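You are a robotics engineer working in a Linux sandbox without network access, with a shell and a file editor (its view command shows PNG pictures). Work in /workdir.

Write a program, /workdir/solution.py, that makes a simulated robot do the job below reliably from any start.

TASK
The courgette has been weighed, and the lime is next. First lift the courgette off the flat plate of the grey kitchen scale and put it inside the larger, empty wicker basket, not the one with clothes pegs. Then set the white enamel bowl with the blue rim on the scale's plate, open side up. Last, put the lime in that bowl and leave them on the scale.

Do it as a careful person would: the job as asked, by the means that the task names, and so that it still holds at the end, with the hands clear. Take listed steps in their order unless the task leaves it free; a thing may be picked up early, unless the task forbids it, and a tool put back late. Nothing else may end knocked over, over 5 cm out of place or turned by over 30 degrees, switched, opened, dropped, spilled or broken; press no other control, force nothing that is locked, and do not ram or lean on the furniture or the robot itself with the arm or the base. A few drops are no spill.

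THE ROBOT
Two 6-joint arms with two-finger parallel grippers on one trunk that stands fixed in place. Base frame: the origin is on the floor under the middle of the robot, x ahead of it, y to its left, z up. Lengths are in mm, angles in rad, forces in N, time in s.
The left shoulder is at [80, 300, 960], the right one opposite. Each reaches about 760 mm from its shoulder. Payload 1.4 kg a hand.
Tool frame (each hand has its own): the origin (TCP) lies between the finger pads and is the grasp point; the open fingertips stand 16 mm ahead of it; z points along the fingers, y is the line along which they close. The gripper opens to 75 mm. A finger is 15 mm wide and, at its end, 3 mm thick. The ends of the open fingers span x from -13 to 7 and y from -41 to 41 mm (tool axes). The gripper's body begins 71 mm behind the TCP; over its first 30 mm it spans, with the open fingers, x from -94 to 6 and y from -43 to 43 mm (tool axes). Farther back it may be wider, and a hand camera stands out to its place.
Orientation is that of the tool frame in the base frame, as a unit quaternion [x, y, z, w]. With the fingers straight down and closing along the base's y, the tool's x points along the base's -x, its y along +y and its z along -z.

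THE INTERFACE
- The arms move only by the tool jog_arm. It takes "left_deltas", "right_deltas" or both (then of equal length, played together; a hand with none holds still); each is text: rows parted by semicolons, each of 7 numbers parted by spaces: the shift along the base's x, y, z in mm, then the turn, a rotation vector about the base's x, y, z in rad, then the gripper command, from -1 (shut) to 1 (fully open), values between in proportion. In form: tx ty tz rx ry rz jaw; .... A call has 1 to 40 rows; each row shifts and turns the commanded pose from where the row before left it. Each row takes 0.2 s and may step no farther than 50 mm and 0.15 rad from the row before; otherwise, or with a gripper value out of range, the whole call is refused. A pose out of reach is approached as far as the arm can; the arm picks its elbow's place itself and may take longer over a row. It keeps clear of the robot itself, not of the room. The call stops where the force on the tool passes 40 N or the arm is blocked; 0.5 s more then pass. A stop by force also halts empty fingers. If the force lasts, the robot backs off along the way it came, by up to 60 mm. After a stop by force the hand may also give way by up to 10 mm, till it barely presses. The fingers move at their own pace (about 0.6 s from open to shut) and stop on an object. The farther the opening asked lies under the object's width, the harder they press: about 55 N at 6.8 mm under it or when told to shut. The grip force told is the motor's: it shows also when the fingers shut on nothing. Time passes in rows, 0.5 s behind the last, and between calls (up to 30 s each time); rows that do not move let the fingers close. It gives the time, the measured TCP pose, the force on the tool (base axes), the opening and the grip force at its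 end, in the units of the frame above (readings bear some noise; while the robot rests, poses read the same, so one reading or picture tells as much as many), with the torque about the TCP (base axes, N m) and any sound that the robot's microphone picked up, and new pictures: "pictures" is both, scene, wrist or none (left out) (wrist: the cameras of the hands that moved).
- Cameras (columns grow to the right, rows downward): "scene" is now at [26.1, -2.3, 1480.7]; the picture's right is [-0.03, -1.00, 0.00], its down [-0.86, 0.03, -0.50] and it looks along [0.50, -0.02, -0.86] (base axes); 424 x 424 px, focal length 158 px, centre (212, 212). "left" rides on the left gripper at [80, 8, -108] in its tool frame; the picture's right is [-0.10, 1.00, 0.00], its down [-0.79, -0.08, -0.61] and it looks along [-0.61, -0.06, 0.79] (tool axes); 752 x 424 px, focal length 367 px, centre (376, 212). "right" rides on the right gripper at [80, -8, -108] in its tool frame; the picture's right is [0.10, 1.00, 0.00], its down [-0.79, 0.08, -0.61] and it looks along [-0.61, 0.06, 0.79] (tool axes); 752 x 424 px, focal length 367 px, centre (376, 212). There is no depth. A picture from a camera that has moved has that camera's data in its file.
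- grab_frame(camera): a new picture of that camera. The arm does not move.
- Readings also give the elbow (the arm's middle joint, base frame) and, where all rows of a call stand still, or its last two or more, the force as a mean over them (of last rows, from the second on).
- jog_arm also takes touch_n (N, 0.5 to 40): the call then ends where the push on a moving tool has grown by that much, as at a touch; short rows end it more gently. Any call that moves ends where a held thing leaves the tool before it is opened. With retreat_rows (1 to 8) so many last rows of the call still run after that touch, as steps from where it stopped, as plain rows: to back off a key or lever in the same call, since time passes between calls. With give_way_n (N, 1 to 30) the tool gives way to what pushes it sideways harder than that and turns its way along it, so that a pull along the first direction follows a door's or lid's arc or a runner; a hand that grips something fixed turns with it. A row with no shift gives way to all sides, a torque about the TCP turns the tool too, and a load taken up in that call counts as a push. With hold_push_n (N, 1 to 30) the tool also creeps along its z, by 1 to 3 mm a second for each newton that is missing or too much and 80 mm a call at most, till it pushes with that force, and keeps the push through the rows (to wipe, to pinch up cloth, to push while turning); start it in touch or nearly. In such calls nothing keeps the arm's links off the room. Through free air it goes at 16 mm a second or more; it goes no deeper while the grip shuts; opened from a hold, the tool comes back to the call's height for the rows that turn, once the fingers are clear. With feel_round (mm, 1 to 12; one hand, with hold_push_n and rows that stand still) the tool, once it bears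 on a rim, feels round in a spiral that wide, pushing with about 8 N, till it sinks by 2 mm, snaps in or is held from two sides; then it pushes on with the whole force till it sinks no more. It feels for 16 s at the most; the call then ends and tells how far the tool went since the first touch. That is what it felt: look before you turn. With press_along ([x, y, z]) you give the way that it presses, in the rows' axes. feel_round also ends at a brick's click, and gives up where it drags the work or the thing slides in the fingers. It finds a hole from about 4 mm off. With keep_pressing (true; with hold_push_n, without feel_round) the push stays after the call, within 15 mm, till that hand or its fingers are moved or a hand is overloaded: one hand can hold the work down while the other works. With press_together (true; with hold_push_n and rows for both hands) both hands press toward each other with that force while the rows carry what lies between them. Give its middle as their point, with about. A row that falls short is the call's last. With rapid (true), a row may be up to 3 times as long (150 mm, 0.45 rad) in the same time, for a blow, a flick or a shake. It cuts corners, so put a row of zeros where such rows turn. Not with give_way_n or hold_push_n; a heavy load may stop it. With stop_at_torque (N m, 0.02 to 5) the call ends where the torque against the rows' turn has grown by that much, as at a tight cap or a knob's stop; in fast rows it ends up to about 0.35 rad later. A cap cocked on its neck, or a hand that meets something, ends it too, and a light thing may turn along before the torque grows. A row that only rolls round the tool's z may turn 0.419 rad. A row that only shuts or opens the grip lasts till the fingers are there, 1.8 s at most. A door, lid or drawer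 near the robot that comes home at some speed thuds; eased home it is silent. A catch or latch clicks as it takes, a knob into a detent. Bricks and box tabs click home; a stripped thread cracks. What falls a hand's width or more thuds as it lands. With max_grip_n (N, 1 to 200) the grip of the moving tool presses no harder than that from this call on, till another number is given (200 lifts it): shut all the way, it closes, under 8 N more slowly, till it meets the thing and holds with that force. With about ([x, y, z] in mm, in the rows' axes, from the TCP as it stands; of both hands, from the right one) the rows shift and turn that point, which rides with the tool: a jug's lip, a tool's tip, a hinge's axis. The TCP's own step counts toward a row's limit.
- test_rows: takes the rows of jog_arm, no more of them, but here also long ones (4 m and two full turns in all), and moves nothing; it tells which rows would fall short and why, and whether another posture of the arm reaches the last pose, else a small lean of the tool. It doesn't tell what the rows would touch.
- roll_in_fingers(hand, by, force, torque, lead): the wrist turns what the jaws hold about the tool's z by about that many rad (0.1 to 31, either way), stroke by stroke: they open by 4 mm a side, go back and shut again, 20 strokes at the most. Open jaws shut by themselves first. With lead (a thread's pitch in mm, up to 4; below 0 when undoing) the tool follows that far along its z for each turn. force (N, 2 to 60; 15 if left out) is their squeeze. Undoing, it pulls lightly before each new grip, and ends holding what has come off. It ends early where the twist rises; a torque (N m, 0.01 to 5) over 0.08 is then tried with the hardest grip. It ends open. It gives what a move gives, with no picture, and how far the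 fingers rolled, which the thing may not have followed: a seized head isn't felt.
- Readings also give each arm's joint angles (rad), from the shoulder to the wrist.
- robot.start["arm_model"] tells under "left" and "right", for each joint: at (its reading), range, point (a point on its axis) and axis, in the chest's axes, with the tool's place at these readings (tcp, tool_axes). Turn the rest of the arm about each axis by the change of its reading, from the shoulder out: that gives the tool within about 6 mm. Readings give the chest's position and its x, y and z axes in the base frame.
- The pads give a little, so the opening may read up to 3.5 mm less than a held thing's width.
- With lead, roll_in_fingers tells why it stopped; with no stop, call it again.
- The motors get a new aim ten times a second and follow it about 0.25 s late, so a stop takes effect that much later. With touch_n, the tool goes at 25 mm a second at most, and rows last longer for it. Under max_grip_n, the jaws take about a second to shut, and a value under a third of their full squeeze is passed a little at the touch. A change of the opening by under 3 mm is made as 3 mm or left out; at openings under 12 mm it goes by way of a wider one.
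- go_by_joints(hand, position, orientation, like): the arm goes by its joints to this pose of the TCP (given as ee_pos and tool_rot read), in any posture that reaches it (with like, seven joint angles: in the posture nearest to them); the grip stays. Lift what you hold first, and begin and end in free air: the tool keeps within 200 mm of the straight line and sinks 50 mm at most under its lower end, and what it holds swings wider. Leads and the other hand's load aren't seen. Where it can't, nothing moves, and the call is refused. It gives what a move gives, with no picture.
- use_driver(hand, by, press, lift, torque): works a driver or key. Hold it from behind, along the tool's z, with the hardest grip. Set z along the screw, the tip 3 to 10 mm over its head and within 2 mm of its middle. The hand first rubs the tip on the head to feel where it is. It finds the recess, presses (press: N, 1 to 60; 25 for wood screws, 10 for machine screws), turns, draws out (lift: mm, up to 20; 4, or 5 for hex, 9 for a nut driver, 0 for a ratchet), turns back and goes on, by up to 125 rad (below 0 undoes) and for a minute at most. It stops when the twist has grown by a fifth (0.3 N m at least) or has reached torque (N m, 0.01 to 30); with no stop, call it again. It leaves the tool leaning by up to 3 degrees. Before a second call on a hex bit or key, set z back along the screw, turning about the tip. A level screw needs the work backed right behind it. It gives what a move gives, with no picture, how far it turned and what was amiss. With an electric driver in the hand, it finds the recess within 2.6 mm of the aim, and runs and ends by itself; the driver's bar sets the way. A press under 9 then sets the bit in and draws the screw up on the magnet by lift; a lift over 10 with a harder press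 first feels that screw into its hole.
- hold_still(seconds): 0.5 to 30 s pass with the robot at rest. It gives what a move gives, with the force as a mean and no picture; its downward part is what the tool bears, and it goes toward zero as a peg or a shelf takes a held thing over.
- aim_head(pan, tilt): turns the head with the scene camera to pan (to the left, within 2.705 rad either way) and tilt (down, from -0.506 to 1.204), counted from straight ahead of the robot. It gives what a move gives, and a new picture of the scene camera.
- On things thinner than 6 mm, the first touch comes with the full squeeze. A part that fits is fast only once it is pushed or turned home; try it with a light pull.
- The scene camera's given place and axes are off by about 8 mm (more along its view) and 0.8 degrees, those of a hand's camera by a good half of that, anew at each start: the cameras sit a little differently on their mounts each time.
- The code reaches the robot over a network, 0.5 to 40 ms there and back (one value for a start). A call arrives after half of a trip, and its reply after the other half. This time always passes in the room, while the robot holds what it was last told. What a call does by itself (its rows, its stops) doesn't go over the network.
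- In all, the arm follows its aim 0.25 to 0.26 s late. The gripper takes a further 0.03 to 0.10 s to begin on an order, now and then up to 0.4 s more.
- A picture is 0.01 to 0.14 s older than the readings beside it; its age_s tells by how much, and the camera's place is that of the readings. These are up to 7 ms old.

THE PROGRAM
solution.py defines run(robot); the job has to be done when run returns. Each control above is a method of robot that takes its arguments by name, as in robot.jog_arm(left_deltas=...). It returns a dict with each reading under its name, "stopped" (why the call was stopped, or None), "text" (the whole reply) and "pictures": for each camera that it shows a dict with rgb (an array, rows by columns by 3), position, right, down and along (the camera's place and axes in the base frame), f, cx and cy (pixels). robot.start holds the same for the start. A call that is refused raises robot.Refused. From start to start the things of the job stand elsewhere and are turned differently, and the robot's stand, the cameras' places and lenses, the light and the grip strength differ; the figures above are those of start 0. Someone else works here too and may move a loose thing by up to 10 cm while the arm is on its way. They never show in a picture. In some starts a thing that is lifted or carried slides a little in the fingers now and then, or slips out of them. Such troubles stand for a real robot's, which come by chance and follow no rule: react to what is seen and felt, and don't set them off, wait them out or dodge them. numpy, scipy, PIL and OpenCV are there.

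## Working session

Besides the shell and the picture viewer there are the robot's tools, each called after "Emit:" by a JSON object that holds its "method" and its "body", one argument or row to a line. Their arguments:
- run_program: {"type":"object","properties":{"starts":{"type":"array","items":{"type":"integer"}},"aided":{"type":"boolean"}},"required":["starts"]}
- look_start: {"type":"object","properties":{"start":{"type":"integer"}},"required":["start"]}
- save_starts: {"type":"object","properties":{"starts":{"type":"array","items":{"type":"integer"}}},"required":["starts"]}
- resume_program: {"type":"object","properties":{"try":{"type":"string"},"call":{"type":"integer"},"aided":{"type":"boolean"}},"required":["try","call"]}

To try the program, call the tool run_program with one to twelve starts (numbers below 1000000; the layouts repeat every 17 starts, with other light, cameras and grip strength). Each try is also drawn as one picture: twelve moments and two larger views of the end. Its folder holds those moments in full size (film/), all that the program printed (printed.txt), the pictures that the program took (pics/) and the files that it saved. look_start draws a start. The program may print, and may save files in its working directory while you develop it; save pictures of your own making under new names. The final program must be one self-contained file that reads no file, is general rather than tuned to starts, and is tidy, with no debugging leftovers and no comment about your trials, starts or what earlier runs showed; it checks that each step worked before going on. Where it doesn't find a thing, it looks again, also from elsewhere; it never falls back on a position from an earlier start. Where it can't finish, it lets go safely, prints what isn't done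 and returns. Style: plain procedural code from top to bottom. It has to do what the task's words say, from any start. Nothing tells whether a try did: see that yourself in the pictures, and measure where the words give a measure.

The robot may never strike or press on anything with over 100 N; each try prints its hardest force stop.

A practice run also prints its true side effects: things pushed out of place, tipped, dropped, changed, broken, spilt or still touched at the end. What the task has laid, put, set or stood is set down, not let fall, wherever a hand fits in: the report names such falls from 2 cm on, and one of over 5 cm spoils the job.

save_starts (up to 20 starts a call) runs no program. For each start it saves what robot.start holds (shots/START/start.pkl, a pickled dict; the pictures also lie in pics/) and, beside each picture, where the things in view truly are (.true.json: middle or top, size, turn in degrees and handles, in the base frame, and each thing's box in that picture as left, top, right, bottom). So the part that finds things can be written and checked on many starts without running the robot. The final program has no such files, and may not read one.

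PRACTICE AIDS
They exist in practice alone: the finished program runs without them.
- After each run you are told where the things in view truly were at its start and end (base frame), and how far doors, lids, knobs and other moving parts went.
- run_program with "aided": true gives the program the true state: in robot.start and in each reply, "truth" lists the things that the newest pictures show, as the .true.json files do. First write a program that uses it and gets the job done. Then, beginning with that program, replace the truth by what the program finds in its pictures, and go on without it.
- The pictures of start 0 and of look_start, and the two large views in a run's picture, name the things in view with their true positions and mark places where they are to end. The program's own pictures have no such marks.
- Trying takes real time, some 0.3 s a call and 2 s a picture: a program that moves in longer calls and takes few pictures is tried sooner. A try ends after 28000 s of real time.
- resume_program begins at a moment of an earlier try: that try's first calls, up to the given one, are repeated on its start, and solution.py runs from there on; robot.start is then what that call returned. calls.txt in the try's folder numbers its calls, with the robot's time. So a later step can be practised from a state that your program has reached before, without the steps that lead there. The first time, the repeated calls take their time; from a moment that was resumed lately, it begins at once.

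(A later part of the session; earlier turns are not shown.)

```bash
cd /workdir && cat src/d_plan.py src/e_move.py
```

```text
# ---------------------------------------------------------------- planning

def shortfall(value, least, enough):
    """A cost that is 0 from `enough` on, 20 at `least` and infinite below it."""
    return np.where(value < least, np.inf, 20 * (np.maximum(enough - value, 0) / (enough - least))**2)


def backed_off(pose, distance):
    return pose[0] - np.asarray(distance)[..., None] * pose[1][..., 2], pose[1]


def reachable(arm, pose, cost):
    """The candidates that the arm can take, with the cost of coming near its limits added."""
    cost = cost + shortfall(joints_for(arm, pose)[1], 7, 22)
    index = np.flatnonzero(np.isfinite(cost))
    return subset(pose, index), cost[index], index


def grasp_candidates(arm, name, things):
    """Tool poses round a thing, their costs, and the thing's pose once the fingers have shut."""
    middle, axes = things[name]
    if name == "courgette":
        lean, slant, roll, skew, along = combinations(
            rad(np.arange(-42, 43, 3)), rad(np.arange(-55, 56, 5)), rad([90, -90]),
            rad([-14, -7, 0, 7, 14]), [-30, -18, -6, 6, 18])
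        shut = turn(Z, skew) @ axes
        R = shut @ turn(X, lean) @ turn(Y, slant) @ turn(Z, roll + np.pi / 2) @ FINGERS_DOWN
        p = middle + along[:, None] * axes[:, 0]
        cost = (lean / rad(10))**2 + (slant / rad(25))**2 + (skew / rad(6))**2 + ((along + 6) / 10)**2
        return (p, R), cost, (p - along[:, None] * shut[..., 0], shut)
    if name == "bowl":
        around, slant, roll, lean = combinations(
            rad(np.arange(0, 360, 10)), rad(np.arange(-55, 56, 5)), rad([90, -90]), BOWL_LEAN + rad([0, 5, 10]))
        R = turn(Z, around) @ turn(Y, lean) @ turn(X, slant) @ turn(Z, roll) @ FINGERS_DOWN
        p = middle + turn(Z, around) @ [BOWL_RIM - 6.5, 0, HALF_HEIGHT[name] - 20]
        low_lens = np.maximum(85 - (R @ LENS)[:, 2], 0)
        cost = (slant / rad(18))**2 + ((lean - BOWL_LEAN) / rad(3.5))**2 + (low_lens / 15)**2
        R_wall = turn(Z, around) @ turn(Y, BOWL_LEAN) @ turn(X, slant) @ turn(Z, roll) @ FINGERS_DOWN
        return (p, R), cost, compose((p, R), compose(inverse((p, R_wall)), things[name]))
    R, tilt = pointing_at(arm, middle, np.arange(-110, 111, 10))
    p = np.tile(middle, (len(R), 1)) + 2 * R[..., 0]
    cost = (R[:, 2, 1] / 0.15)**2 + (tilt / rad(25))**2 + 8 * (R[..., 1] @ axes[:, 0])**2
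    return (p, R), cost, (p - 2 * R[..., 0], np.broadcast_to(axes, R.shape))


def pointing_at(arm, target, rolls):
    """Tool orientations that lean from the shoulder's side toward a target, and their tilts."""
    toward = target - arm_base(arm)
    bearing, tilt, roll = combinations(
        np.arctan2(toward[1], toward[0]) + rad(np.arange(-60, 61, 10)), rad(np.arange(0, 66, 3)), rad(rolls))
    return turn(Z, bearing) @ turn(Y, -tilt) @ turn(Z, roll) @ FINGERS_DOWN, tilt


def grasps(arm, name, things):
    """All good grasps of a thing: tool poses, costs and the thing's poses in the tool frame."""
    pose, cost, shut = grasp_candidates(arm, name, things)
    ground = things[name][0][2] - HALF_HEIGHT[name]
    if name != "bowl":
        # The lower fingertip may come down to the ground, and has to get past the thing's middle.
        tips = gaps(pose, hand_balls(58)[:4], {}, ground).min(-1)
        rise = np.maximum(-tips, 0) / -pose[1][:, 2, 2]
        pose = backed_off(pose, rise)
        cost = cost + shortfall(16 - rise, 3, 14)
    pose, cost, index = reachable(arm, pose, cost)
    balls = hand_balls(OPENING[name])
    for distance in (0, 25, 50, LOOK_FAR):
        on_way = backed_off(pose, distance)
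        around = gaps(on_way, balls, without(things, name))
        penalty = (shortfall(joints_for(arm, on_way)[1], 2, 8)
                   + shortfall(around[:, TIPS:].min(-1), 3, 18)
                   + shortfall(gaps(on_way, balls[:TIPS], without(things, name, "scale"), 0).min(-1), 2, 14)
                   + shortfall(gaps(on_way, balls, {name: things[name]}, 0).min(-1), 4, 12))
        cost = cost + penalty / 2
    good = np.argsort(cost)[:np.isfinite(cost).sum()]
    pose = subset(pose, good)
    return pose, cost[good], compose(inverse(pose), subset(shut, index[good]))


def place_candidates(arm, name, in_hand, things, spot):
    """Tool poses that set a held thing down, and their costs: at its goal, or at a given spot."""
    if name == "courgette":
        # It is longer than the basket's floor, so it goes in across the corners. It may go
        # in with one end low, and then swivels flat between the pads.
        middle, axes = things["basket"]
        across = np.add.outer([-37, -30, -23, 23, 30, 37], [0, 180]).ravel()
        floor = WORKTOP + FLOOR["basket"]
        if spot is not None:
            (middle, axes), across, floor = spot, [0], spot[0][2] - HALF_HEIGHT[name]
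        yaw, spin, dip, high = combinations(
            rad(across), rad(np.arange(-180, 180, 6)), rad([*range(-24, 25, 6), -36, 36, -48, 48]), [0, 8, 15])
        flat = turn(Z, heading(axes) + yaw)
        R = flat @ turn(Y, dip) @ turn(X, spin) @ in_hand[1].T
        tcp = inverse(in_hand)[0]
        p = (middle * [1, 1, 0] + (floor + HALF_HEIGHT[name] + high)[:, None] * Z
             + apply(flat @ turn(X, spin), tcp))
        cost = ((dip / rad(9))**2 + (high / 5)**2 + (R[:, 2, 1] / 0.25)**2
                + (abs(np.sin(yaw)) - 0.5)**2 * 300 * (spot is None))
        return (p, R), np.where(R[:, 2, 2] < -0.3, cost, np.inf)
    if name == "bowl":
        middle = placed(things["scale"], PLATE[None])[0] + HALF_HEIGHT[name] * Z if spot is None else spot[0]
        yaw, tip, tip_way, near = combinations(
            rad(np.arange(0, 360, 6)), rad([0, 4, 8, 12]), rad(np.arange(0, 360, 45)), [0, 8, 16])
        toward = (arm_base(arm) - middle) * [1, 1, 0]
        centre = middle + np.outer(near, toward / np.linalg.norm(toward)) + np.outer(BOWL_FOOT * np.sin(tip), Z)
        bowl = centre, turn(Z, tip_way) @ turn(X, tip) @ turn(Z, yaw - tip_way)
        return compose(bowl, inverse(in_hand)), (tip / rad(2.5))**2 + (near / 6)**2
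    middle = spot[0] if spot is not None else things["bowl"][0] + (FLOOR["bowl"] + HALF_HEIGHT[name] - HALF_HEIGHT["bowl"]) * Z
    R, tilt = pointing_at(arm, middle, [-60, -40, -20, 0, 20, 40, 60])
    index, near, high = combinations(np.arange(len(R)), [-20, -10, 0, 10, 20], [0, 7, 14])
    toward = (arm_base(arm) - middle) * [1, 1, 0]
    p = middle + np.outer(near, toward / np.linalg.norm(toward)) + np.outer(high, Z) - R[index] @ in_hand[0]
    return (p, R[index]), (R[index, 2, 1] / 0.25)**2 + (tilt[index] / rad(30))**2 + (near / 14)**2 + (high / 5)**2


def best_place(arm, name, in_hand, things, start, inertia, spot=None):
    """The cheapest tool pose for setting a held thing down, as (cost, pose).

    Each radian that the hand has to turn from its orientation `start` costs `inertia`.
    """
    pose, cost, _ = reachable(arm, *place_candidates(arm, name, in_hand, things, spot))
    cost = cost + inertia * angle_between(pose[1], start)
    cheap = np.argsort(cost)[:2500]
    pose, cost = subset(pose, cheap), cost[cheap]
    balls, others = hand_balls(RELEASE[name]), without(things, name)
    for above in (0, 25):
        lifted = pose[0] + above * Z, pose[1]
        cost = cost + (shortfall(gaps(lifted, balls[TIPS:], others).min(-1), 0, 16)
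                       + shortfall(gaps(lifted, balls[:TIPS], others).min(-1), -2, 6)) / (1 + above / 25)
    if not np.isfinite(cost).any():
        return np.inf, None
    return cost.min(), subset(pose, cost.argmin())


def best_plan(arm, name, things, spot=None):
    """The grasp that is cheapest together with the setting down: (cost, tool pose, thing in hand)."""
    pose, cost, in_hand = grasps(arm, name, things)
    best, tried = (np.inf, None, None), set()
    for i in range(len(cost)):
        held = subset(in_hand, i)
        kind = {"lime": 0,
                "bowl": tuple(np.round(held[1][:, 2] * 20)),
                "courgette": tuple(np.round([*held[1][:, 0] * 20, held[0] @ held[1][:, 0] / 12]))}[name]
        if cost[i] >= best[0] or len(tried) == 25:
            break
        if kind not in tried:
            tried.add(kind)
            total = cost[i] + best_place(arm, name, held, things, pose[1][i], 3, spot)[0]
            if total < best[0]:
                best = total, subset(pose, i), held
    return best



def follow(arm, name, grasp, before, things):
    """Keep the grasp if the thing was found about where it was thought to be, else plan anew."""
    shift = things[name][0] - before[0]
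    pose, cost, _ = grasps(arm, name, things)
    if len(cost) and np.linalg.norm(shift) < 30:
        change = np.linalg.norm(pose[0] - grasp[0] - shift, axis=1) / 10 + angle_between(pose[1], grasp[1]) / rad(4)
        best = np.argmin(change + cost / 4)
        if change[best] < 5:
            return subset(pose, best)
    return best_plan(arm, name, things)[1]


# ---------------------------------------------------------------- moving

def new_arm(robot, hand, belief):
    """The state of an arm.

    sent: the joint readings it was last sent to. held: None, or (name, pose in the tool frame).
    """
    arm = {"robot": robot, "hand": hand, "belief": belief, "reading": robot.start, "opening": WIDEST, "held": None}
    arm["sent"] = joints_read(arm)
    return arm


def joints_read(arm):
    reading, hand = arm["reading"], arm["hand"]
    pose = np.array(reading[hand + "_ee_pos"]), Rotation.from_quat(reading[hand + "_tool_rot"]).as_matrix()
    return joints_for(arm, pose)[0]


def joints_now(arm):
    return joints_read(arm) + bias(arm)


def aim_of(arm):
    return arm["sent"] + bias(arm)


def tool_pose(arm):
    return tool_at(arm, joints_now(arm))


def as_read(arm, pose):
    """What the robot would read with its tool truly at a pose."""
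    return tool_at(arm, joints_for(arm, pose)[0] - bias(arm))


def opening_now(arm):
    return arm["reading"][arm["hand"] + "_opening"]


def holds(arm, name):
    low, high = HELD_WIDTH[name]
    return arm["opening"] == 0 and low < opening_now(arm) < high


def sag(arm):
    """How far the tool reads under its aim; it falls when the hand bears on something."""
    return tool_at(arm, aim_of(arm))[0][2] - tool_pose(arm)[0][2]


def lever_of(arm, point):
    return np.linalg.norm((point - arm_base(arm))[:2]) - 20


def send_rows(arm, deltas, **options):
    jaw = 2 * arm["opening"] / WIDEST - 1
    rows = [" ".join(f"{value:.5f}" for value in (*delta, jaw)) for delta in deltas]
    for first in range(0, len(rows), 40):
        options[arm["hand"] + "_deltas"] = ";".join(rows[first:first + 40])
        arm["reading"] = arm["robot"].jog_arm(**options)
        if arm["reading"]["stopped"] or "out of reach" in arm["reading"]["text"]:
            arm["sent"] = joints_read(arm)
            return False
    return True


def jog(arm, corners, step=35.0):
    """Go through the given joint angles in rows of at most `step` mm. False if it was cut short."""
    corners = np.vstack([arm["sent"], np.clip(corners - bias(arm), JOINT_LOW, JOINT_HIGH)])
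    fine = np.linspace(corners[:-1], corners[1:], 20, axis=1).reshape(-1, 6)
    p, R = tool_at(arm, fine)
    rows = np.maximum(np.linalg.norm(np.diff(p, axis=0), axis=1) / step,
                      angle_between(R[1:], R[:-1]) / min(step / 220, 0.13))
    rows = np.r_[0, np.cumsum(rows + 1e-9)]
    pace = np.ones(int(np.ceil(rows[-1])) + 1)
    pace[[0, -1]] = 0.5
    marks = np.r_[0, np.cumsum(pace)] * rows[-1] / pace.sum()
    path = np.stack([np.interp(marks, rows, joint) for joint in fine.T], -1)
    arm["sent"] = path[-1]
    return send_rows(arm, step_between(tool_at(arm, path[:-1]), tool_at(arm, path[1:])))


def set_fingers(arm, opening, **options):
    arm["opening"] = opening
    send_rows(arm, np.zeros((3, 6)), **options)


def trim(arm):
    """By how much the soft joints rest short of their aim."""
    return np.clip(arm["sent"] - joints_read(arm), -0.05, 0.05)


def settle(arm, q, tolerance):
    """Shift the aim until the tool reads where it should, within a tolerance along each axis."""
    for _ in range(3):
        if np.linalg.norm((tool_pose(arm)[0] - tool_at(arm, q)[0]) / tolerance) < 1:
            break
        if not jog(arm, [q + trim(arm)], 10):
            break


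def slide(arm, pose, step=12.0):
    """Move the tool straight to a pose nearby."""
    line = np.linspace(tool_pose(arm)[0], pose[0], 5)[1:]
    return jog(arm, joints_for(arm, (line, np.tile(pose[1], (4, 1, 1))))[0] + trim(arm), step)


def lift(arm, height, step=10.0):
    """Raise (or lower) the hand by the shoulder alone."""
    return jog(arm, [aim_of(arm) + RAISE * height / lever_of(arm, tool_pose(arm)[0])], step)


def travel(arm, goal, things, stay_over=False):
    """Go to the goal's joint angles, raised on the way just enough to clear everything.

    Gives the joint angles at the end, or None if it was cut short.
    """
    balls, droop = hand_balls(max(opening_now(arm), arm["opening"])), 0
    if arm["held"]:
        name, in_hand = arm["held"]
        load = thing_balls(name)
        balls = np.vstack([balls, np.c_[placed(in_hand, load[:, :3]), load[:, 3]]])
        things = without(things, name)
        droop = np.clip(sag(arm), 10, 25) / lever_of(arm, tool_pose(arm)[0])
    start = joints_now(arm)
    length = np.linalg.norm(tool_at(arm, goal)[0] - tool_at(arm, start)[0]) + 150 * abs(goal - start).max()
    path = np.linspace(start, goal, 2 + int(length / 20))
    levels = np.arange(0, 0.6, 0.015)
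    tight = gaps(tool_at(arm, path[:, None] + levels[:, None] * RAISE), balls, things).min(-1) < HEADROOM
    corners = path + maximum_filter1d((tight * (levels + levels[1])).max(-1), 5)[:, None] * RAISE
    if not stay_over:
        corners = np.vstack([corners, goal])
    return corners[-1] if jog(arm, corners + droop * RAISE, 25 if arm["held"] else 40) else None


def park(arm, things):
    goal = PARKED * [SIDE[arm["hand"]], 1, 1, 1, 1, 1]
    for _ in range(3):
        if travel(arm, goal, things) is not None:
            break
        lift(arm, 40)
    else:
        return
    # An absolute move at the end, so that the aim kept here is the robot's own again.
    p, R = tool_at(arm, goal - bias(arm))
    try:
        arm["reading"] = arm["robot"].go_by_joints(hand=arm["hand"], position=p.tolist(),
                                                   orientation=Rotation.from_matrix(R).as_quat().tolist())
        arm["sent"] = goal - bias(arm)
    except arm["robot"].Refused:
        pass


def clear_view(arm):
    """Bring a hand up from where it starts, in front of the worktop, and swing it aside."""
    p, R = tool_pose(arm)
    if p[2] < WORKTOP + 68:
        back = p + 30 * unit((arm_base(arm) - p) * [1, 1, 0])
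        jog(arm, [joints_for(arm, (point, R))[0] for point in (back, np.r_[back[:2], WORKTOP + 80])])
    jog(arm, [aim_of(arm) + 0.25 * RAISE])
    park(arm, {})
```

```bash
cd /workdir && cat src/f_look.py src/g_task.py src/dev_log.py; cat dev.sh ed.py
```

```text
# ---------------------------------------------------------------- learning from pictures

def new_belief():
    """The errors of the head camera's mount and of the joints, and the doubt about all unknowns."""
    doubt = block_diag(MOUNT_DOUBT, JOINT_DOUBT, JOINT_DOUBT, *[LOST_DOUBT] * len(COLOUR))
    return {"head": np.zeros(6), "left": np.zeros(6), "right": np.zeros(6), "doubt": doubt}


def renew_doubt(belief, name, own, by_head=0.0):
    """Forget what was learnt of a thing: it now has its own doubt, and moves so with the head's errors."""
    carry = np.eye(len(belief["doubt"]))
    carry[SLOT[name]] = 0
    carry[SLOT[name], SLOT["head"]][:3] = by_head
    belief["doubt"] = carry @ belief["doubt"] @ carry.T
    belief["doubt"][SLOT[name], SLOT[name]] += own


def at_rest(view, name, pose, things):
    """A fitted pose made level, and moved along the line of sight to the height at which it would rest."""
    ray, R = pose[0] - view["camera"][0], turn(Z, heading(pose[1]))
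    return pose[0] + ray / ray[2] * (resting_height(name, (pose[0], R), things) - pose[0][2]), R


def note(belief, view, name, fit, things):
    """Enter a thing that has been found anew."""
    things[name] = at_rest(view, name, fit["pose"], things)
    if view["near"]:
        renew_doubt(belief, name, LOST_DOUBT)
        return
    eye, axes = view["camera"]
    ray = things[name][0] - eye
    moves = np.c_[axes, np.cross(axes.T, ray).T]
    renew_doubt(belief, name, np.diag(HEAD_NOISE[name]) ** 2, moves - np.outer(ray / ray[2], moves[2]))


def outlook(arm, name, things):
    """How each unknown would shift and turn a thing in the hand's picture, and the doubt this leaves."""
    (middle, axes), tool = things[name], tool_pose(arm)
    moves = 1e4 * step_between(tool, tool_at(arm, joints_now(arm) + 1e-4 * np.eye(6)))
    moves[:, :3] += np.cross(moves[:, 3:], middle - tool[0])
    slopes = np.zeros((6, len(arm["belief"]["doubt"])))
    slopes[:, SLOT[name]], slopes[:, SLOT[arm["hand"]]] = np.eye(6), -moves.T
    noise = block_diag(axes, axes) * HAND_NOISE[name]
    return slopes, slopes @ arm["belief"]["doubt"] @ slopes.T + noise @ noise.T


def learn(arm, name, things, fit):
    """Share out what a fit in the hand's picture shows over all unknowns: a Kalman filter's step."""
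    belief, firmness = arm["belief"], fit["firmness"]
    slopes, doubt = outlook(arm, name, things)
    surprise = step_between(things[name], fit["pose"])
    if surprise @ np.linalg.solve(np.eye(6) + firmness @ doubt, firmness @ surprise) > 25:
        # No error of the robot explains this, so the thing does not lie as it was thought to.
        renew_doubt(belief, name, LOST_DOUBT)
        slopes, doubt = outlook(arm, name, things)
    gain = belief["doubt"] @ slopes.T @ np.linalg.inv(np.eye(6) + firmness @ doubt)
    step = gain @ (firmness @ surprise + fit["pull"])
    belief["doubt"] -= gain @ firmness @ slopes @ belief["doubt"]
    belief["doubt"][SLOT[arm["hand"]], SLOT[arm["hand"]]] += 0.02 * JOINT_DOUBT
    for part in ("head", *SIDE):
        belief[part] = belief[part] + step[SLOT[part]]
    for other in things:
        things[other] = nudged(things[other], step[SLOT[other]])


# ---------------------------------------------------------------- looking

def hide_hand(view, arm, margin):
    """Hide the fingers and the gripper's body."""
    pose, balls, count = tool_pose(arm), hand_balls(opening_now(arm)), 2 * len(FINGER)
    for group in (balls[0:count:2], balls[1:count:2], balls[count:-len(CAMERA)]):
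        view = hide(view, pose, group, margin)
    return view


def hide_load(view, arm, margin):
    if not arm["held"]:
        return view
    name, in_hand = arm["held"]
    return hide(view, compose(tool_pose(arm), in_hand), thing_balls(name), margin)


def head_view(arm, pan_tilt=HEAD_VIEWS[0]):
    """A picture from the head, with this arm hidden."""
    view = view_of(arm["robot"].aim_head(pan=pan_tilt[0], tilt=pan_tilt[1])["pictures"]["scene"], False)
    view["camera"] = compose(view["camera"], nudged(ORIGIN, arm["belief"]["head"]))
    joints = np.vstack([arm_points(arm, joints_now(arm)), placed(tool_pose(arm), np.array(MOTOR)[-1:, :3])])
    links = np.c_[joints, [60, 60, 45, 40, 35]]
    for i in range(len(links) - 1):
        view = hide(view, ORIGIN, links[i:i + 2], 5)
    view = hide(view, tool_pose(arm), np.array(CAMERA, float), 10)
    return hide_load(hide_hand(view, arm, 10), arm, 12)


def hand_view(arm):
    """A picture from the hand, with its fingers hidden."""
    view = view_of(arm["robot"].grab_frame(camera=arm["hand"])["pictures"][arm["hand"]], True)
    view["mount"] = compose(inverse(tool_at(arm, joints_read(arm))), view["camera"])
    view["camera"] = compose(tool_pose(arm), view["mount"])
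    return hide_hand(view, arm, 3)


def resting(arm, things):
    return without(things, arm["held"][0]) if arm["held"] else things


def find_missing(belief, view, things, known):
    """Add the things that are not found yet and that this view shows."""
    missing = without(COLOUR, *things)
    for name in missing:
        area = (known[name][0], 135, 135) if name in without(known, *GOAL) else WORK_AREA
        fit, least = find_in(view, name, things, area), LEAST_MERIT[name]
        if name == "courgette" and fit["merit"] < least and "basket" in things:
            # In the basket, half of it is behind the wall.
            fit, least = find_in(view, name, things, (things["basket"][0], 30, 30)), 0.08
        if fit["merit"] > least:
            note(belief, view, name, fit, things)
    # These are found more exactly now that it is known what stands on what.
    for name in ("scale", "bowl", "lime"):
        if name in missing and name in things:
            note(belief, view, name, find_in(view, name, things, (things[name][0], 30, 30)), things)


def go_over(arm, point, things):
    """Take the empty hand to where its camera looks steeply down on a point. Gives whether it is there."""
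    R, _ = pointing_at(arm, point, np.arange(-110, 111, 20))
    pose, cost, _ = reachable(arm, (point - R @ OVERLOOK, R), 40 * (R @ unit(OVERLOOK - LENS))[:, 2])
    cost = cost + shortfall(gaps(pose, hand_balls(WIDEST), {}).min(-1), 110, 130)
    return (np.isfinite(cost).any()
            and travel(arm, joints_for(arm, subset(pose, cost.argmin()))[0], things) is not None)


def survey(arms, known):
    """Find all things with the head; for any that is missing, turn it, then look with the hands."""
    things, belief = {}, arms[0]["belief"]
    for pan_tilt in HEAD_VIEWS:
        find_missing(belief, head_view(arms[0], pan_tilt), things, known)
        if len(things) == len(COLOUR):
            return things
    for arm in arms:
        for y in (500, 300, 100):
            point = np.array([WORK_AREA[0][0], y * SIDE[arm["hand"]], WORKTOP])
            if len(things) < len(COLOUR) and go_over(arm, point, known | things):
                find_missing(belief, hand_view(arm), things, known)
        park(arm, known | things)
    return things


def check_from_head(arm, name, things):
    """What the head camera says of a thing: "there", "moved" (its pose is then renewed) or None."""
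    view, others, before = head_view(arm), resting(arm, things), things[name]
    fit = find_near(hide_others(view, name, others), name, before, SEARCH_DOUBT)
    elsewhere = find_in(view, name, others, (before[0], 135, 135))
    if elsewhere["merit"] > fit["merit"] + 0.15:
        fit = elsewhere
    if not convincing(fit, 0.25):
        return None
    if np.linalg.norm(at_rest(view, name, fit["pose"], others)[0] - before[0]) < 18:
        return "there"
    note(arm["belief"], view, name, fit, things)
    return "moved"


def check_from_hand(arm, name, things):
    """Whether the hand's camera shows a thing. What it shows of it, and of the scale, is learnt from."""
    if name == "bowl":
        too_low = things[name][0][2] + HALF_HEIGHT[name] + 40 - placed(tool_pose(arm), LENS[None])[0, 2]
        if too_low > 5:
            lift(arm, min(too_low, 40) + 12)
    view = hand_view(arm)
    if arm["held"]:
        check_grip(arm, view)
    view = hide_load(view, arm, 6)
    for each in dict.fromkeys(["scale", name]):
        view["camera"] = compose(tool_pose(arm), view["mount"])
        clear = hide_others(view, each, resting(arm, things))
        fit = find_near(clear, each, things[each], 2 * outlook(arm, each, things)[1])
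        seen = convincing(fit, 0.3 if each in GOAL else 0.17)
        if seen:
            learn(arm, each, things, fit)
    return seen


def check_grip(arm, view):
    """Renew the pose of the held thing in the hand: it may have slid down or swivelled between the pads."""
    name, in_hand = arm["held"]
    tool = tool_pose(arm)
    before, hinge = compose(tool, in_hand), tool[1][:, 1]
    best = find_near(view, name, before, HELD_DOUBT)
    to_beat = max(best["merit"] + 0.06, 0.38)
    for swivel in rad([0, -30, 30, -60, 60] if name == "courgette" else [0]):
        pose = compose(tool, compose((0 * Z, turn(Y, swivel)), in_hand))
        play = np.array([[*np.cross(hinge, pose[0] - tool[0]), *hinge], [*Z, 0, 0, 0], [*pose[1][:, 0], 0, 0, 0]])
        play *= [[0.25], [10], [5 + 25 * abs(swivel)]]
        fit = find_near(view, name, pose, 3 * HELD_DOUBT + play.T @ play)
        if fit["merit"] > to_beat:
            best, to_beat = fit, fit["merit"]
    if best["agrees"] > 0.15 and best["merit"] > 0.1:
        arm["held"] = name, compose(inverse(tool), best["pose"])


# ---------------------------------------------------------------- picking and placing

def line_up(arm, name, things, grasp):
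    """Come up to a thing in two stages, looking at each. Gives the corrected grasp, or None."""
    distance = LOOK_FAR
    for _ in range(7):
        stand = backed_off(grasp, distance)
        if distance == LOOK_FAR:
            if travel(arm, joints_for(arm, stand)[0], things) is None:
                return None
        else:
            if not slide(arm, stand):
                return None
            settle(arm, joints_for(arm, stand)[0], [3, 3, 5])
        before, planned = things[name], as_read(arm, grasp)
        moved = check_from_head(arm, name, things) == "moved"
        seen = check_from_hand(arm, name, things)
        grasp = follow(arm, name, grasp, before, things) if seen or moved else None
        if grasp is None:
            return None
        change = np.linalg.norm(as_read(arm, grasp)[0] - planned[0])
        if not seen or change > 40 or angle_between(as_read(arm, grasp)[1], planned[1]) > rad(17):
            if distance == LOOK_NEAR:
                slide(arm, backed_off(tool_pose(arm), LOOK_FAR - LOOK_NEAR))
            distance = LOOK_FAR
        elif distance == LOOK_NEAR and change < 14:
            return grasp
        else:
            distance = LOOK_NEAR
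    return None


def between_pads(name, in_hand):
    """The pose of a thing in the tool frame once the pads have pushed it to their middle and squared it."""
    middle, axes = in_hand
    if name == "bowl":
        return in_hand
    if name == "courgette":
        axes = nudged(in_hand, np.r_[0, 0, 0, np.cross(axes[:, 0], unit(axes[:, 0] * [1, 0, 1]))])[1]
    return middle * [1, 0, 1], axes


def pick(arm, name, things, grasp):
    """Grip a thing and lift it. Gives whether it is held."""
    arm["opening"] = OPENING[name]
    grasp = line_up(arm, name, things, grasp)
    if grasp is None:
        return False
    stand = backed_off(grasp, LOOK_NEAR)
    if np.linalg.norm(np.cross(tool_pose(arm)[0] - stand[0], grasp[1][:, 2])) > 7:
        slide(arm, stand)
    slide(arm, backed_off(grasp, -2), 10)
    short = (grasp[0] - tool_pose(arm)[0]) @ grasp[1][:, 2]
    if 3 < short < 18:
        deeper = joints_for(arm, backed_off(grasp, -min(short, 7)))[0] - joints_for(arm, grasp)[0]
        jog(arm, [aim_of(arm) + deeper], 8)
    if short < 18:
        set_fingers(arm, 0, max_grip_n=GRIP_FORCE[name])
    if holds(arm, name):
        arm["held"] = name, between_pads(name, compose(inverse(tool_pose(arm)), things[name]))
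        lift(arm, 42 - min(sag(arm), 0), 9)
    if holds(arm, name):
        check_grip(arm, hand_view(arm))
        return True
    let_go(arm, name)
    return False


def let_go(arm, name):
    """Take the push off the hand, open it and draw it out along the fingers."""
    if sag(arm) < -8:
        lift(arm, -5 - sag(arm))
    set_fingers(arm, min(max(RELEASE[name], opening_now(arm) + 16), WIDEST))
    arm["held"] = None
    p, R = backed_off(tool_pose(arm), 25)
    slide(arm, (p + 12 * Z, R))


def lower(arm, name, target, others):
    """Lower the held thing until it bears on something. Gives how far above the target that is."""
    depths = np.arange(0, 26, 2.0)
    lowered = tool_at(arm, joints_for(arm, target)[0] - np.outer(depths / lever_of(arm, target[0]), RAISE))
    free = np.cumprod(gaps(lowered, hand_balls(opening_now(arm))[TIPS:], others).min(-1) > 4)
    deepest = max(depths[free > 0], default=0)
    # The first way down turns the joints' friction round; from then on the sag tells of a touch.
    top = tool_pose(arm)[0][2]
    lift(arm, -max(top - target[0][2] - 35, 18), 12)
    if top - tool_pose(arm)[0][2] < 3:
        lift(arm, -8, 7)
    free_sag = sag(arm)
    for _ in range(16):
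        height = tool_pose(arm)[0][2] - target[0][2]
        if not holds(arm, name) or height < 2 - deepest or free_sag - sag(arm) > (11 if height < 10 else 20):
            break
        lift(arm, -min(max(height - 4, 7), height + deepest), 7)
    return tool_pose(arm)[0][2] - target[0][2]


def hover(arm, name, things, inertia, spot):
    """Carry the held thing to just over where it is to go. Gives the tool pose for setting it down."""
    target = best_place(arm, name, arm["held"][1], without(things, name), tool_pose(arm)[1], inertia, spot)[1]
    over = None if target is None else travel(arm, joints_for(arm, target)[0], things, stay_over=True)
    if over is None or not holds(arm, name):
        return None
    settle(arm, over, [4, 4, 20])
    return target if holds(arm, name) else None


def put(arm, name, things, spot=None):
    """Set the held thing down at its goal, or at a spot. Gives whether it has."""
    goal, refusals = GOAL[name], 0
    for _ in range(5):
        if not holds(arm, name):
            return False
        target = hover(arm, name, things, 3, spot)
        if target is not None and spot is None:
            seen = check_from_head(arm, goal, things)
            if goal in GOAL and not is_done(goal, things, True):
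                return False
            if seen == "moved":
                continue
            if not (check_from_hand(arm, goal, things) or seen):
                # The arm may be in the way: look again from where the thing was taken up.
                if hover(arm, name, things, 3, things[name]) is None or not check_from_head(arm, goal, things):
                    return False
                continue
            target = hover(arm, name, things, 40, spot)
        if target is None:
            continue
        height = lower(arm, name, target, without(things, name))
        if holds(arm, name) and height < 20 + 10 * refusals:
            things[name] = compose(tool_pose(arm), arm["held"][1])
            let_go(arm, name)
            return True
        refusals += 1
        lift(arm, 50)
    return False


def give_up(arm, name, things):
    """Put a thing that is still held back where it came from, or else down where the hand is."""
    if holds(arm, name) and not put(arm, name, things, things[name]) and holds(arm, name):
        p, R = tool_pose(arm)
        above = compose((p, R), arm["held"][1])[0][2] - HALF_HEIGHT[name] - WORKTOP
        lower(arm, name, (p - above * Z, R), {})
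    if arm["held"]:
        let_go(arm, name)


def move_thing(arms, name, things):
    """One try at taking a thing to its goal, with the arm that is best placed for it."""
    costs = [best_plan(arm, name, things)[0] for arm in arms]
    if min(costs) == np.inf:
        return
    arm, goal = arms[np.argmin(costs)], GOAL[name]
    if go_over(arm, things[goal][0], things):
        check_from_head(arm, goal, things)
        check_from_hand(arm, goal, things)
    grasp = best_plan(arm, name, things)[1]
    if grasp is not None and pick(arm, name, things, grasp) and not put(arm, name, things):
        give_up(arm, name, things)
    park(arm, things)


def is_done(name, things, lenient):
    if name not in things or GOAL[name] not in things:
        return False
    middle, goal = things[name][0], things[GOAL[name]]
    if name == "bowl":
        return np.linalg.norm((middle - placed(goal, PLATE[None])[0])[:2]) < (42 if lenient else 28)
    return bool(lies_over(middle, GOAL[name], goal))


def run(robot):
    belief = new_belief()
    arms = [new_arm(robot, hand, belief) for hand in SIDE]
    for arm in arms:
        clear_view(arm)
    things, tries = {}, dict.fromkeys(GOAL, 0)
    while True:
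        things = survey(arms, things)
        # A bowl that stands on the plate is moved once more for its middle, but not again and again.
        lenient = tries["bowl"] >= 3 or tries["lime"] > 0
        to_do = [name for name in GOAL if not is_done(name, things, lenient)]
        if not to_do or tries[to_do[0]] == TRIES:
            break
        name = to_do[0]
        tries[name] += 1
        if name in things and GOAL[name] in things:
            move_thing(arms, name, things)
    for name in to_do:
        print(f"Not done: the {name} is not at the {GOAL[name]}.")


# ---------------------------------------------------------------- DEV
import copy, pickle, traceback, sys
np.set_printoptions(precision=0,suppress=True,linewidth=170)
NAMES={'courgette':'courgette','mending basket':'basket','enamel bowl':'bowl','lime':'lime','kitchen scale':'scale'}
LOG=[]; TXT=[]; TRUE={}; CUR={'name':None,'pic':None}
def say(*a): TXT.append(' '.join(str(x) for x in a))
def note_truth(r):
    for x in r.get('truth',[]):
        if x['name'] in NAMES: TRUE[NAMES[x['name']]]=x
def iv(v): return '['+' '.join('%d'%round(x) for x in v)+']'
def tstr(*ns): return ' '.join('%s%s y%d t%d'%(n[:2],iv(TRUE[n]['centre']),TRUE[n]['yaw'],TRUE[n]['tilt']) for n in ns if n in TRUE)
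def err(n,p): return n[:2]+(iv(p[0]-TRUE[n]['centre']) if n in TRUE else iv(p[0]))
def wrap(fn,pre=None,post=None):
    f=globals()[fn]
    def g(*a,**k):
        if pre: pre(*a,**k)
        r=f(*a,**k)
        if post: post(r,*a,**k)
        return r
    globals()[fn]=g
def callers(k=2):
    f=sys._getframe(2); n=[]
    while f and len(n)<k:
        if f.f_code.co_name not in('g','jog','send_rows','<lambda>'): n.append(f.f_code.co_name)
        f=f.f_back
    return '<'.join(n)
def _sent(ok,arm,deltas,**k):
    r=arm['reading']; note_truth(r); p,R=tool_pose(arm); h=arm['hand']
    say('%5.1f'%r['time'],h[0],callers(),len(deltas),iv(p),'lag',iv(p-tool_at(arm,aim_of(arm))[0]),'op',r[h+'_opening'],'%.0f'%r[h+'_gripper_force'],tstr(CUR['name']),'' if ok else 'STOP '+str(r['stopped'])[:70])
wrap('send_rows',post=_sent)
def _mv(arms,name,things): CUR['name']=name; say('=== move',name)
wrap('move_thing',pre=_mv)
wrap('survey',post=lambda r,*a:(say('SURVEY',*[err(n,r[n]) for n in r]),say('    true',tstr(*TRUE))))
def desc(R): return 'tilt %2.0f lean %3.0f slant %3.0f'%(np.degrees(np.arccos(-R[2,2])),np.degrees(np.arcsin(R[2,1])),np.degrees(np.arctan2(-R[2,0],-R[2,2])))
wrap('best_plan',post=lambda r,arm,name,*a:say('  plan',arm['hand'],name,'%.1f'%r[0],*((iv(r[1][0]),desc(r[1][1])) if r[1] else ())))
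wrap('follow',post=lambda r,*a:say('  follow',*((iv(r[0]),desc(r[1])) if r else (None,))))
wrap('lower',pre=lambda arm,name,t,*a:say('  lower to',iv(t[0]),desc(t[1]),'thing at',iv(compose(t,arm['held'][1])[0]),'held err',err(name,compose(tool_pose(arm),arm['held'][1]))),post=lambda r,arm,name,*a:say('  lowered %.0f'%r,'held err',err(name,compose(tool_pose(arm),arm['held'][1])),tstr(name,GOAL[name])))
def _fit(kind):
    def post(r,view,name,*a):
        who=callers(1)
        if who!='check_grip' and (kind!='any' or (who=='find_missing' and r['merit']<LEAST_MERIT[name]+.1)): say('   ',kind,'hand' if view['near'] else 'head',err(name,r['pose']),'y%.0f t%.0f agr %.2f mer %.2f'%(np.degrees(heading(r['pose'][1])),np.degrees(np.arccos(min(1,r['pose'][1][2,2]))),r['agrees'],r['merit']))
        CUR['fit']=r
        LOG[-1]['fits'].append(dict(kind=kind,who=who,name=name,fit=r,hidden=np.packbits(view['hidden']),camera=view['camera'],args=copy.deepcopy(a)))
    return post
wrap('find_near',post=_fit('near')); wrap('find_in',post=_fit('any'))
wrap('check_from_head',post=lambda r,arm,name,things:r=='there' or say('    head says',r,err(name,things[name])))
wrap('check_from_hand',post=lambda r,arm,name,things:say('    hand',r,'bias',iv(10*np.degrees(bias(arm))),*[err(n,things[n]) for n in resting(arm,things)]))
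wrap('renew_doubt',pre=lambda b,name,*a:callers(1)=='learn' and say('    SURPRISE',name))
def _grip0(arm,view): CUR['held']=arm['held'][1]
def _grip(r,arm,view):
    n,h=arm['held']; p=compose(tool_pose(arm),h)
    say('    grip',err(n,p),'y%.0f'%np.degrees(heading(p[1])),'t%.0f dip%.0f'%(np.degrees(np.arccos(min(1,p[1][2,2]))),np.degrees(np.arcsin(p[1][2,0]))),'in hand',iv(h[0]),'was',iv(CUR['held'][0]),'turned %.0f'%np.degrees(angle_between(h[1],CUR['held'][1])),'mer',*['%.2f'%f['fit']['merit'] for f in LOG[-1]['fits']],tstr(n))
wrap('check_grip',pre=_grip0,post=_grip)
def _view(r,arm,*a):
    LOG.append(dict(kind='close' if r['near'] else 'head',who=callers(1),pic=CUR['pic'],true=dict(TRUE),fits=[],arm=copy.deepcopy({k:v for k,v in arm.items() if k not in('robot','reading')}),reading={k:v for k,v in arm['reading'].items() if k not in('pictures','text','truth')}))
wrap('view_of',pre=lambda pic,*a:CUR.update(pic=pic)); wrap('head_view',post=_view); wrap('hand_view',post=_view)
class Spy:
    def __init__(s,r): s.r=r
    def __getattr__(s,n):
        f=getattr(s.r,n)
        if n not in('aim_head','grab_frame'): return f
        def g(**k):
            r=f(**k); note_truth(r); return r
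        return g
_run=run
def run(robot):
    note_truth(robot.start)
    try: _run(Spy(robot))
    except Exception: say(traceback.format_exc()); print('CRASH',traceback.format_exc()[-400:])
    open('log.txt','w').write('\n'.join(TXT)+'\n'); pickle.dump(LOG,open('log.pkl','wb'))
cd /workdir; cat src/{a_head,b_geom,c_see,d_plan,e_move,f_look,g_task,dev_log}.py > solution.py
def sub(f,a,b):
    s=open(f).read(); assert s.count(a)>=1,(f,a); open(f,'w').write(s.replace(a,b))
def between(f,a,b,new):
    s=open(f).read(); i=s.index(a); j=s.index(b,i) if b else len(s); open(f,'w').write(s[:i]+new+s[j:])
H,G,C,P,M,L,T,D=['src/%s.py'%n for n in('a_head','b_geom','c_see','d_plan','e_move','f_look','g_task','dev_log')]
```

```bash
cd /workdir && cat lib.py data.py plan_test.py | head -120; ls shots | tr '\n' ' '; cat summ.py
```

```text
from data import *
import time,sys
exec(''.join(open(f'src/{n}.py').read() for n in('a_head','b_geom','c_see','d_plan','e_move','f_look','g_task')))
np.set_printoptions(precision=1,suppress=True,linewidth=170)
def tp(e,n):
    x=e['true'][n]; return np.array(x['centre']),turn(Z,rad(x['yaw']+90*(n=='scale')))
def tthings(e): return {n:tp(e,n) for n in e['true']}
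def dyaw(a,b,n): 
    m=360 if n=='courgette' else 180
    return 0 if n=='bowl' else (np.degrees(heading(a[1])-heading(b[1]))+m/2)%m-m/2
def dots(im,view,name,pose,col=(0,0,255),k=1,o=(0,0),r=1):
    c,rw,d=project(view,outline(view,name,pose)[0])
    for a,b,z in zip(c,rw,d):
        if z>10: cv2.circle(im,(int(((a+.5-o[0])*k-.5)*16),int(((b+.5-o[1])*k-.5)*16)),int(r*16),col,-1,cv2.LINE_AA,4)
def tool(e): r=e['reading']; h=e['hand']; return np.array(r[h+'_ee_pos']),Rotation.from_quat(r[h+'_tool_rot']).as_matrix()
def resid(v,n,p,reach=8):
    pts,out=outline(v,n,p); pace=.5 if v['near'] else 1.2; k=int(reach/pace)
    off=pace*np.arange(-k-6,k+7); st=np.nan_to_num(edges(v,n,pts,out,off,3)); off=off[6:-6]
    return np.where(st.max(-1)>.25,off[st.argmax(-1)],np.nan)
import pickle,glob,cv2,numpy as np
def load(pat='runs/0*/log.pkl'):
    out=[]
    for f in sorted(glob.glob(pat)):
        L=pickle.load(open(f,'rb'))
        for i,e in enumerate(L):
            if isinstance(e,dict): e['id']='%s.%d'%(f.split('/')[1].replace('_start','s'),i); out.append(e)
    return out
def sheet(ims,cols,name='pics/m.png'):
    H=max(i.shape[0] for i in ims);W=max(i.shape[1] for i in ims)
    ims=[cv2.copyMakeBorder(i,0,H-i.shape[0],0,W-i.shape[1],0) for i in ims]
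    while len(ims)%cols: ims.append(ims[0]*0)
    cv2.imwrite(name,np.vstack([np.hstack(ims[i:i+cols]) for i in range(0,len(ims),cols)]))
def label(im,t): cv2.putText(im,t,(3,13),0,.45,(0,255,255),1); return im
import json,time,sys
exec(''.join(open(f'src/{n}.py').read() for n in('a_head','b_geom','d_plan')))
np.set_printoptions(precision=0,suppress=True,linewidth=170)
NAMES={'courgette':'courgette','mending basket':'basket','enamel bowl':'bowl','lime':'lime','kitchen scale':'scale'}
def from_truth(tr):
    return {NAMES[x['name']]:(np.array(x['centre']),turn(Z,rad(x['yaw']+90*(x['name']=='kitchen scale')))) for x in tr if x['name'] in NAMES}
def truth(s): return from_truth(json.load(open(f'shots/{s}/pics/000_scene.true.json'))['things'])
def desc(R): return 'tilt %2.0f lean %3.0f slant %3.0f'%(np.degrees(np.arccos(-R[2,2])),np.degrees(np.arcsin(R[2,1])),np.degrees(np.arctan2(-R[2,0],-R[2,2])))
if __name__=='__main__':
  for name in sys.argv[1:]:
    for s in range(17):
        T=truth(s)
        if name!='courgette': T['courgette']=(T['basket'][0]-11*Z,T['basket'][1])
        if name=='lime': T['bowl']=(T['scale'][0]+PLATE+35.5*Z,np.eye(3))
        out=''
        for h in {'courgette':['right'],'bowl':['left'],'lime':['left','right']}[name]:
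            t=time.time(); c,g,ih=best_plan(h,name,T)
            out+=' %s %5.1f '%(h,c)
            if g is not None:
                c2,p=best_place(h,name,ih,T)
                out+='| %4.1f %s %s | %4.1f %s z%4.0f %.1fs'%(c-c2,desc(g[1]),ih[0] if name=='courgette' else '',c2,desc(p[1]),p[0][2],time.time()-t)
        print(name[:4],s,out)
0 1 10 11 12 13 14 15 16 2 3 4 5 6 7 8 9 import sys,glob,re
for f in sorted(glob.glob('runs/%s_start*/log.txt'%sys.argv[1])):
    out=[]
    for l in open(f):
        l=l.strip()
        if l.startswith('=== move'): out.append('\n   '+l[9:11]+':')
        elif 'STOP' in l: out.append('STOP(%s %s)'%(l.split()[2].split('<')[0],re.sub(r'stopped in row \d+ \(\w+ hand\): ','',l.split('STOP')[1])[:22].strip()))
        elif l.startswith('SURPRISE'): out.append(l[:11])
        elif l.startswith('head says moved'): out.append('moved-'+l.split()[3][:2])
        elif l.startswith('hand False'): out.append('unseen')
        elif l.startswith('follow None'): out.append('noplan')
        elif 'set_fingers<pick' in l: out.append('op'+l.split(' op ')[1].split()[0])
        elif l.startswith('lowered'): out.append('low'+l.split()[1]+' e'+re.search(r'\[.*?\]',l).group(0)+' z'+re.findall(r'\[(.*?)\]',l)[1].split()[2]+' '+re.search(r' (t\d+)',l).group(1) if len(re.findall(r'\[',l))>1 else 'low'+l.split()[1])
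        elif l.startswith('grip'):
            a,b=[[int(x) for x in g.split()] for g in re.findall(r'(?:in hand|was) \[(.*?)\]',l)]; d=sum((x-y)**2 for x,y in zip(a,b))**.5; t=int(l.split('turned')[1].split()[0])
            if d>13 or t>12: out.append('slid%d/%d'%(d,t))
        elif 'Traceback' in l: out.append('CRASH')
    print(f.split('/')[1],*out)
```

```bash
cd /workdir && grep -v "near head\|near hand" runs/013_start40/log.txt | sed -n 1,60p | cut -c1-200
```

```text
  1.8 l clear_view<run 6 [366 299 1000] lag [-1 0 -5] op 75.0 0  
  3.1 l clear_view<run 4 [348 299 1069] lag [1 0 -6] op 75.0 0  
  6.0 l travel<park 12 [152 624 1087] lag [1 -1 -2] op 75.0 0  
  8.5 r clear_view<run 6 [367 -302 1000] lag [-1 1 -5] op 75.0 0  
  9.9 r clear_view<run 4 [349 -302 1073] lag [1 0 -2] op 75.0 0  
 12.8 r travel<park 12 [151 -625 1089] lag [1 0 0] op 75.0 0  
    any head ba[10 -10 1] y45 t0 agr 0.56 mer 0.34
    any head ba[53 -3 -3] y70 t0 agr 0.25 mer 0.18
    any head ba[0 -12 7] y45 t0 agr 0.65 mer 0.48
SURVEY bo[19 -9 0] sc[14 -11 0] co[14 -7 0] li[16 -11 0] ba[7 -18 0]
    true co[600 -124 966] y-90 t0 ba[590 -459 965] y-135 t0 bo[565 230 961] y130 t0 li[501 13 948] y177 t0 sc[590 -124 934] y-90 t0
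=== move courgette
  plan left courgette inf
  plan right courgette 27.4 [611 -138 970] tilt 24 lean  24 slant  -5
 31.6 r travel<go_over 13 [540 -418 1117] lag [-1 1 3] op 75.0 0 co[600 -124 966] y-90 t0 
    head says None ba[7 -18 0]
    hand True bias [0 -9 -7 7 -5 1] bo[28 -7 0] sc[23 -11 0] co[23 -8 0] li[24 -10 0] ba[17 -24 0]
  plan right courgette 29.4 [620 -138 972] tilt 27 lean  27 slant  -5
 37.8 r travel<line_up 9 [585 -142 1044] lag [-1 1 5] op 75.0 0 co[600 -124 966] y-90 t0 
    hand True bias [-9 -1 -6 1 -8 2] bo[25 -7 0] sc[16 -7 0] co[14 -6 0] li[20 -9 0] ba[15 -24 0]
  follow [611 -136 972] tilt 27 lean  27 slant  -5
 41.1 r slide<line_up 4 [593 -142 1000] lag [0 -2 -3] op 75.0 0 co[600 -124 966] y-90 t0 
 42.2 r settle<line_up 2 [592 -138 1004] lag [0 -1 -8] op 75.0 0 co[600 -124 966] y-90 t0 
 43.1 r settle<line_up 2 [592 -139 1008] lag [0 0 -9] op 75.0 0 co[600 -124 966] y-90 t0 
    hand True bias [-11 1 -6 4 -11 1] bo[23 -8 0] sc[14 -8 0] co[11 -6 0] li[19 -10 0] ba[13 -24 -1]
  follow [608 -137 971] tilt 27 lean  27 slant  -5
 46.7 r slide<pick 5 [608 -137 987] lag [-1 -1 8] op 75.0 0 co[600 -124 966] y-90 t0 
 47.7 r pick<move_thing 2 [610 -136 983] lag [-3 -1 10] op 75.0 0 co[600 -124 966] y-90 t0 
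 50.4 r set_fingers<pick 3 [611 -135 977] lag [-1 0 4] op 41.2 19 co[612 -124 966] y-88 t0 
 52.8 r lift<pick 7 [604 -138 991] lag [-5 -2 -28] op 40.6 19 co[605 -126 978] y-90 t1 
    grip co[8 -7 5] y-91 t1 dip1 in hand [4 4 11] was [4 0 10] turned 2 mer 0.12 0.18 0.18 0.23 0.32 0.25 co[605 -126 978] y-90 t1
 57.4 r travel<hover 17 [569 -476 1085] lag [-5 3 -22] op 40.6 19 co[578 -462 1071] y-107 t20 
 58.5 r settle<hover 3 [579 -480 1092] lag [-7 3 -14] op 40.6 19 co[588 -466 1078] y-107 t21 
    grip co[13 -50 -5] y-84 t14 dip-5 in hand [-23 7 39] was [4 4 11] turned 34 mer 0.03 0.39 0.37 0.45 0.30 0.39 co[588 -466 1078] y-107 t21
    hand True bias [-9 2 -6 4 -10 -1] bo[22 -8 0] sc[13 -7 0] li[17 -9 0] ba[10 -23 0]
 64.7 r travel<hover 18 [545 -487 1081] lag [-5 2 -10] op 40.0 20 co[552 -473 1065] y9 t45 
 65.7 r settle<hover 2 [551 -491 1079] lag [-6 2 -9] op 40.0 19 co[558 -476 1063] y11 t46 
  lower to [564 -497 977] tilt 40 lean   5 slant  40 thing at [604 -481 963] held err co[35 0 7]
 67.6 r lift<lower 7 [564 -496 1016] lag [-3 2 -4] op 40.0 19 co[571 -480 1001] y9 t37 
 69.3 r lift<lower 6 [571 -497 996] lag [1 3 11] op 40.0 19 co[579 -479 981] y11 t24 
 70.7 r lift<lower 4 [572 -496 990] lag [2 4 19] op 40.0 19 co[581 -477 976] y12 t21 
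  lowered 12 held err co[32 -1 1] co[581 -477 976] y12 t21 ba[582 -459 965] y-131 t0
 71.8 r lift<let_go 3 [572 -495 989] lag [2 5 4] op 40.0 19 co[581 -477 973] y12 t20 
 74.0 r set_fingers<let_go 3 [573 -493 988] lag [3 6 3] op 62.0 0 co[586 -474 954] y16 t0 
 75.3 r slide<let_go 4 [555 -504 1005] lag [1 1 -10] op 62.0 0 co[586 -474 954] y16 t0 
 78.7 r travel<park 14 [151 -625 1088] lag [1 0 -1] op 62.0 0 co[586 -474 954] y16 t0 
    any head ba[7 -5 4] y48 t0 agr 0.61 mer 0.41
    any head co[14 -54 -6] y44 t0 agr 0.42 mer 0.12
    any head ba[70 25 0] y158 t0 agr 0.26 mer 0.17
    any head co[-226 -186 -6] y0 t0 agr 0.00 mer 0.00
    any head co[-3 -35 -12] y23 t0 agr 0.34 mer 0.22
    any head co[-15 -24 -2] y20 t0 agr 0.34 mer 0.23
SURVEY bo[22 -8 0] sc[15 -10 0] li[15 -9 0] ba[9 -19 0] co[-17 -22 0]
    true co[586 -474 954] y16 t0 ba[582 -459 965] y-132 t0 bo[565 230 961] y130 t0 li[501 13 948] y177 t0 sc[590 -124 934] y-90 t0
=== move bowl
  plan left bowl 44.2 [522 259 976] tilt 44 lean -20 slant  40
  plan right bowl inf
  plan left bowl 44.2 [522 259 976] tilt 44 lean -20 slant  40
 96.9 l travel<line_up 16 [480 226 1031] lag [-1 -1 1] op 55.0 0 bo[598 176 961] y130 t0 
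    head says moved bo[20 -7 0]
```

```bash
cd /workdir && cat show.py; python show.py grip courgette 'runs/013*/log.pkl'; python -c "
import cv2; print(cv2.imread('/workdir/pics/m.png').shape)"
```

```text
from lib import *
def draw(e,k=1.0):
    near=e['kind']=='close'; v=view_of(e['pic'],near)
    im=e['pic']['rgb'][...,::-1].copy(); o=(0,0)
    h=np.unpackbits(e['fits'][-1]['hidden'])[:im.shape[0]*im.shape[1]].reshape(im.shape[:2]).astype(np.uint8) if e['fits'] else np.zeros(im.shape[:2],np.uint8)
    if not near: o=(40,130); im=im[130:330,40:394]; h=h[130:330,40:394]; k=2.12*k
    im=cv2.resize(im,None,fx=k,fy=k,interpolation=cv2.INTER_CUBIC); h=cv2.resize(h,im.shape[1::-1],interpolation=cv2.INTER_NEAREST)
    cv2.drawContours(im,cv2.findContours(h,cv2.RETR_LIST,cv2.CHAIN_APPROX_NONE)[0],-1,(255,120,0),1)
    t=''
    for f in e['fits']:
        v['camera']=f['camera']
        if f['who']=='check_grip': dots(im,v,f['name'],f['args'][0],(0,255,255),k,o,1.5)
        dots(im,v,f['name'],f['fit']['pose'],(0,0,255) if f['who']!='check_grip' else (255,0,255),k,o,2 if near else 1)
        t+=' %s %.2f'%(f['name'][:2],f['fit']['merit'])
    return label(im,e['id']+t)
if __name__=='__main__':
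    ims=[]
    if sys.argv[1]=='grip':
        for e in load(sys.argv[3]):
            if any(f['who']=='check_grip' and f['name']==sys.argv[2] for f in e['fits']): ims.append(draw(e,.56))
        sheet(ims[:12],3)
    else:
        for a in sys.argv[1:]:
            r,s,i=a.replace('s','.').split('.'); ims.append(draw(load(f'runs/{r}_start{s}/log.pkl')[int(i)],0.85))
        sheet(ims,2)
(948, 1263, 3)
```

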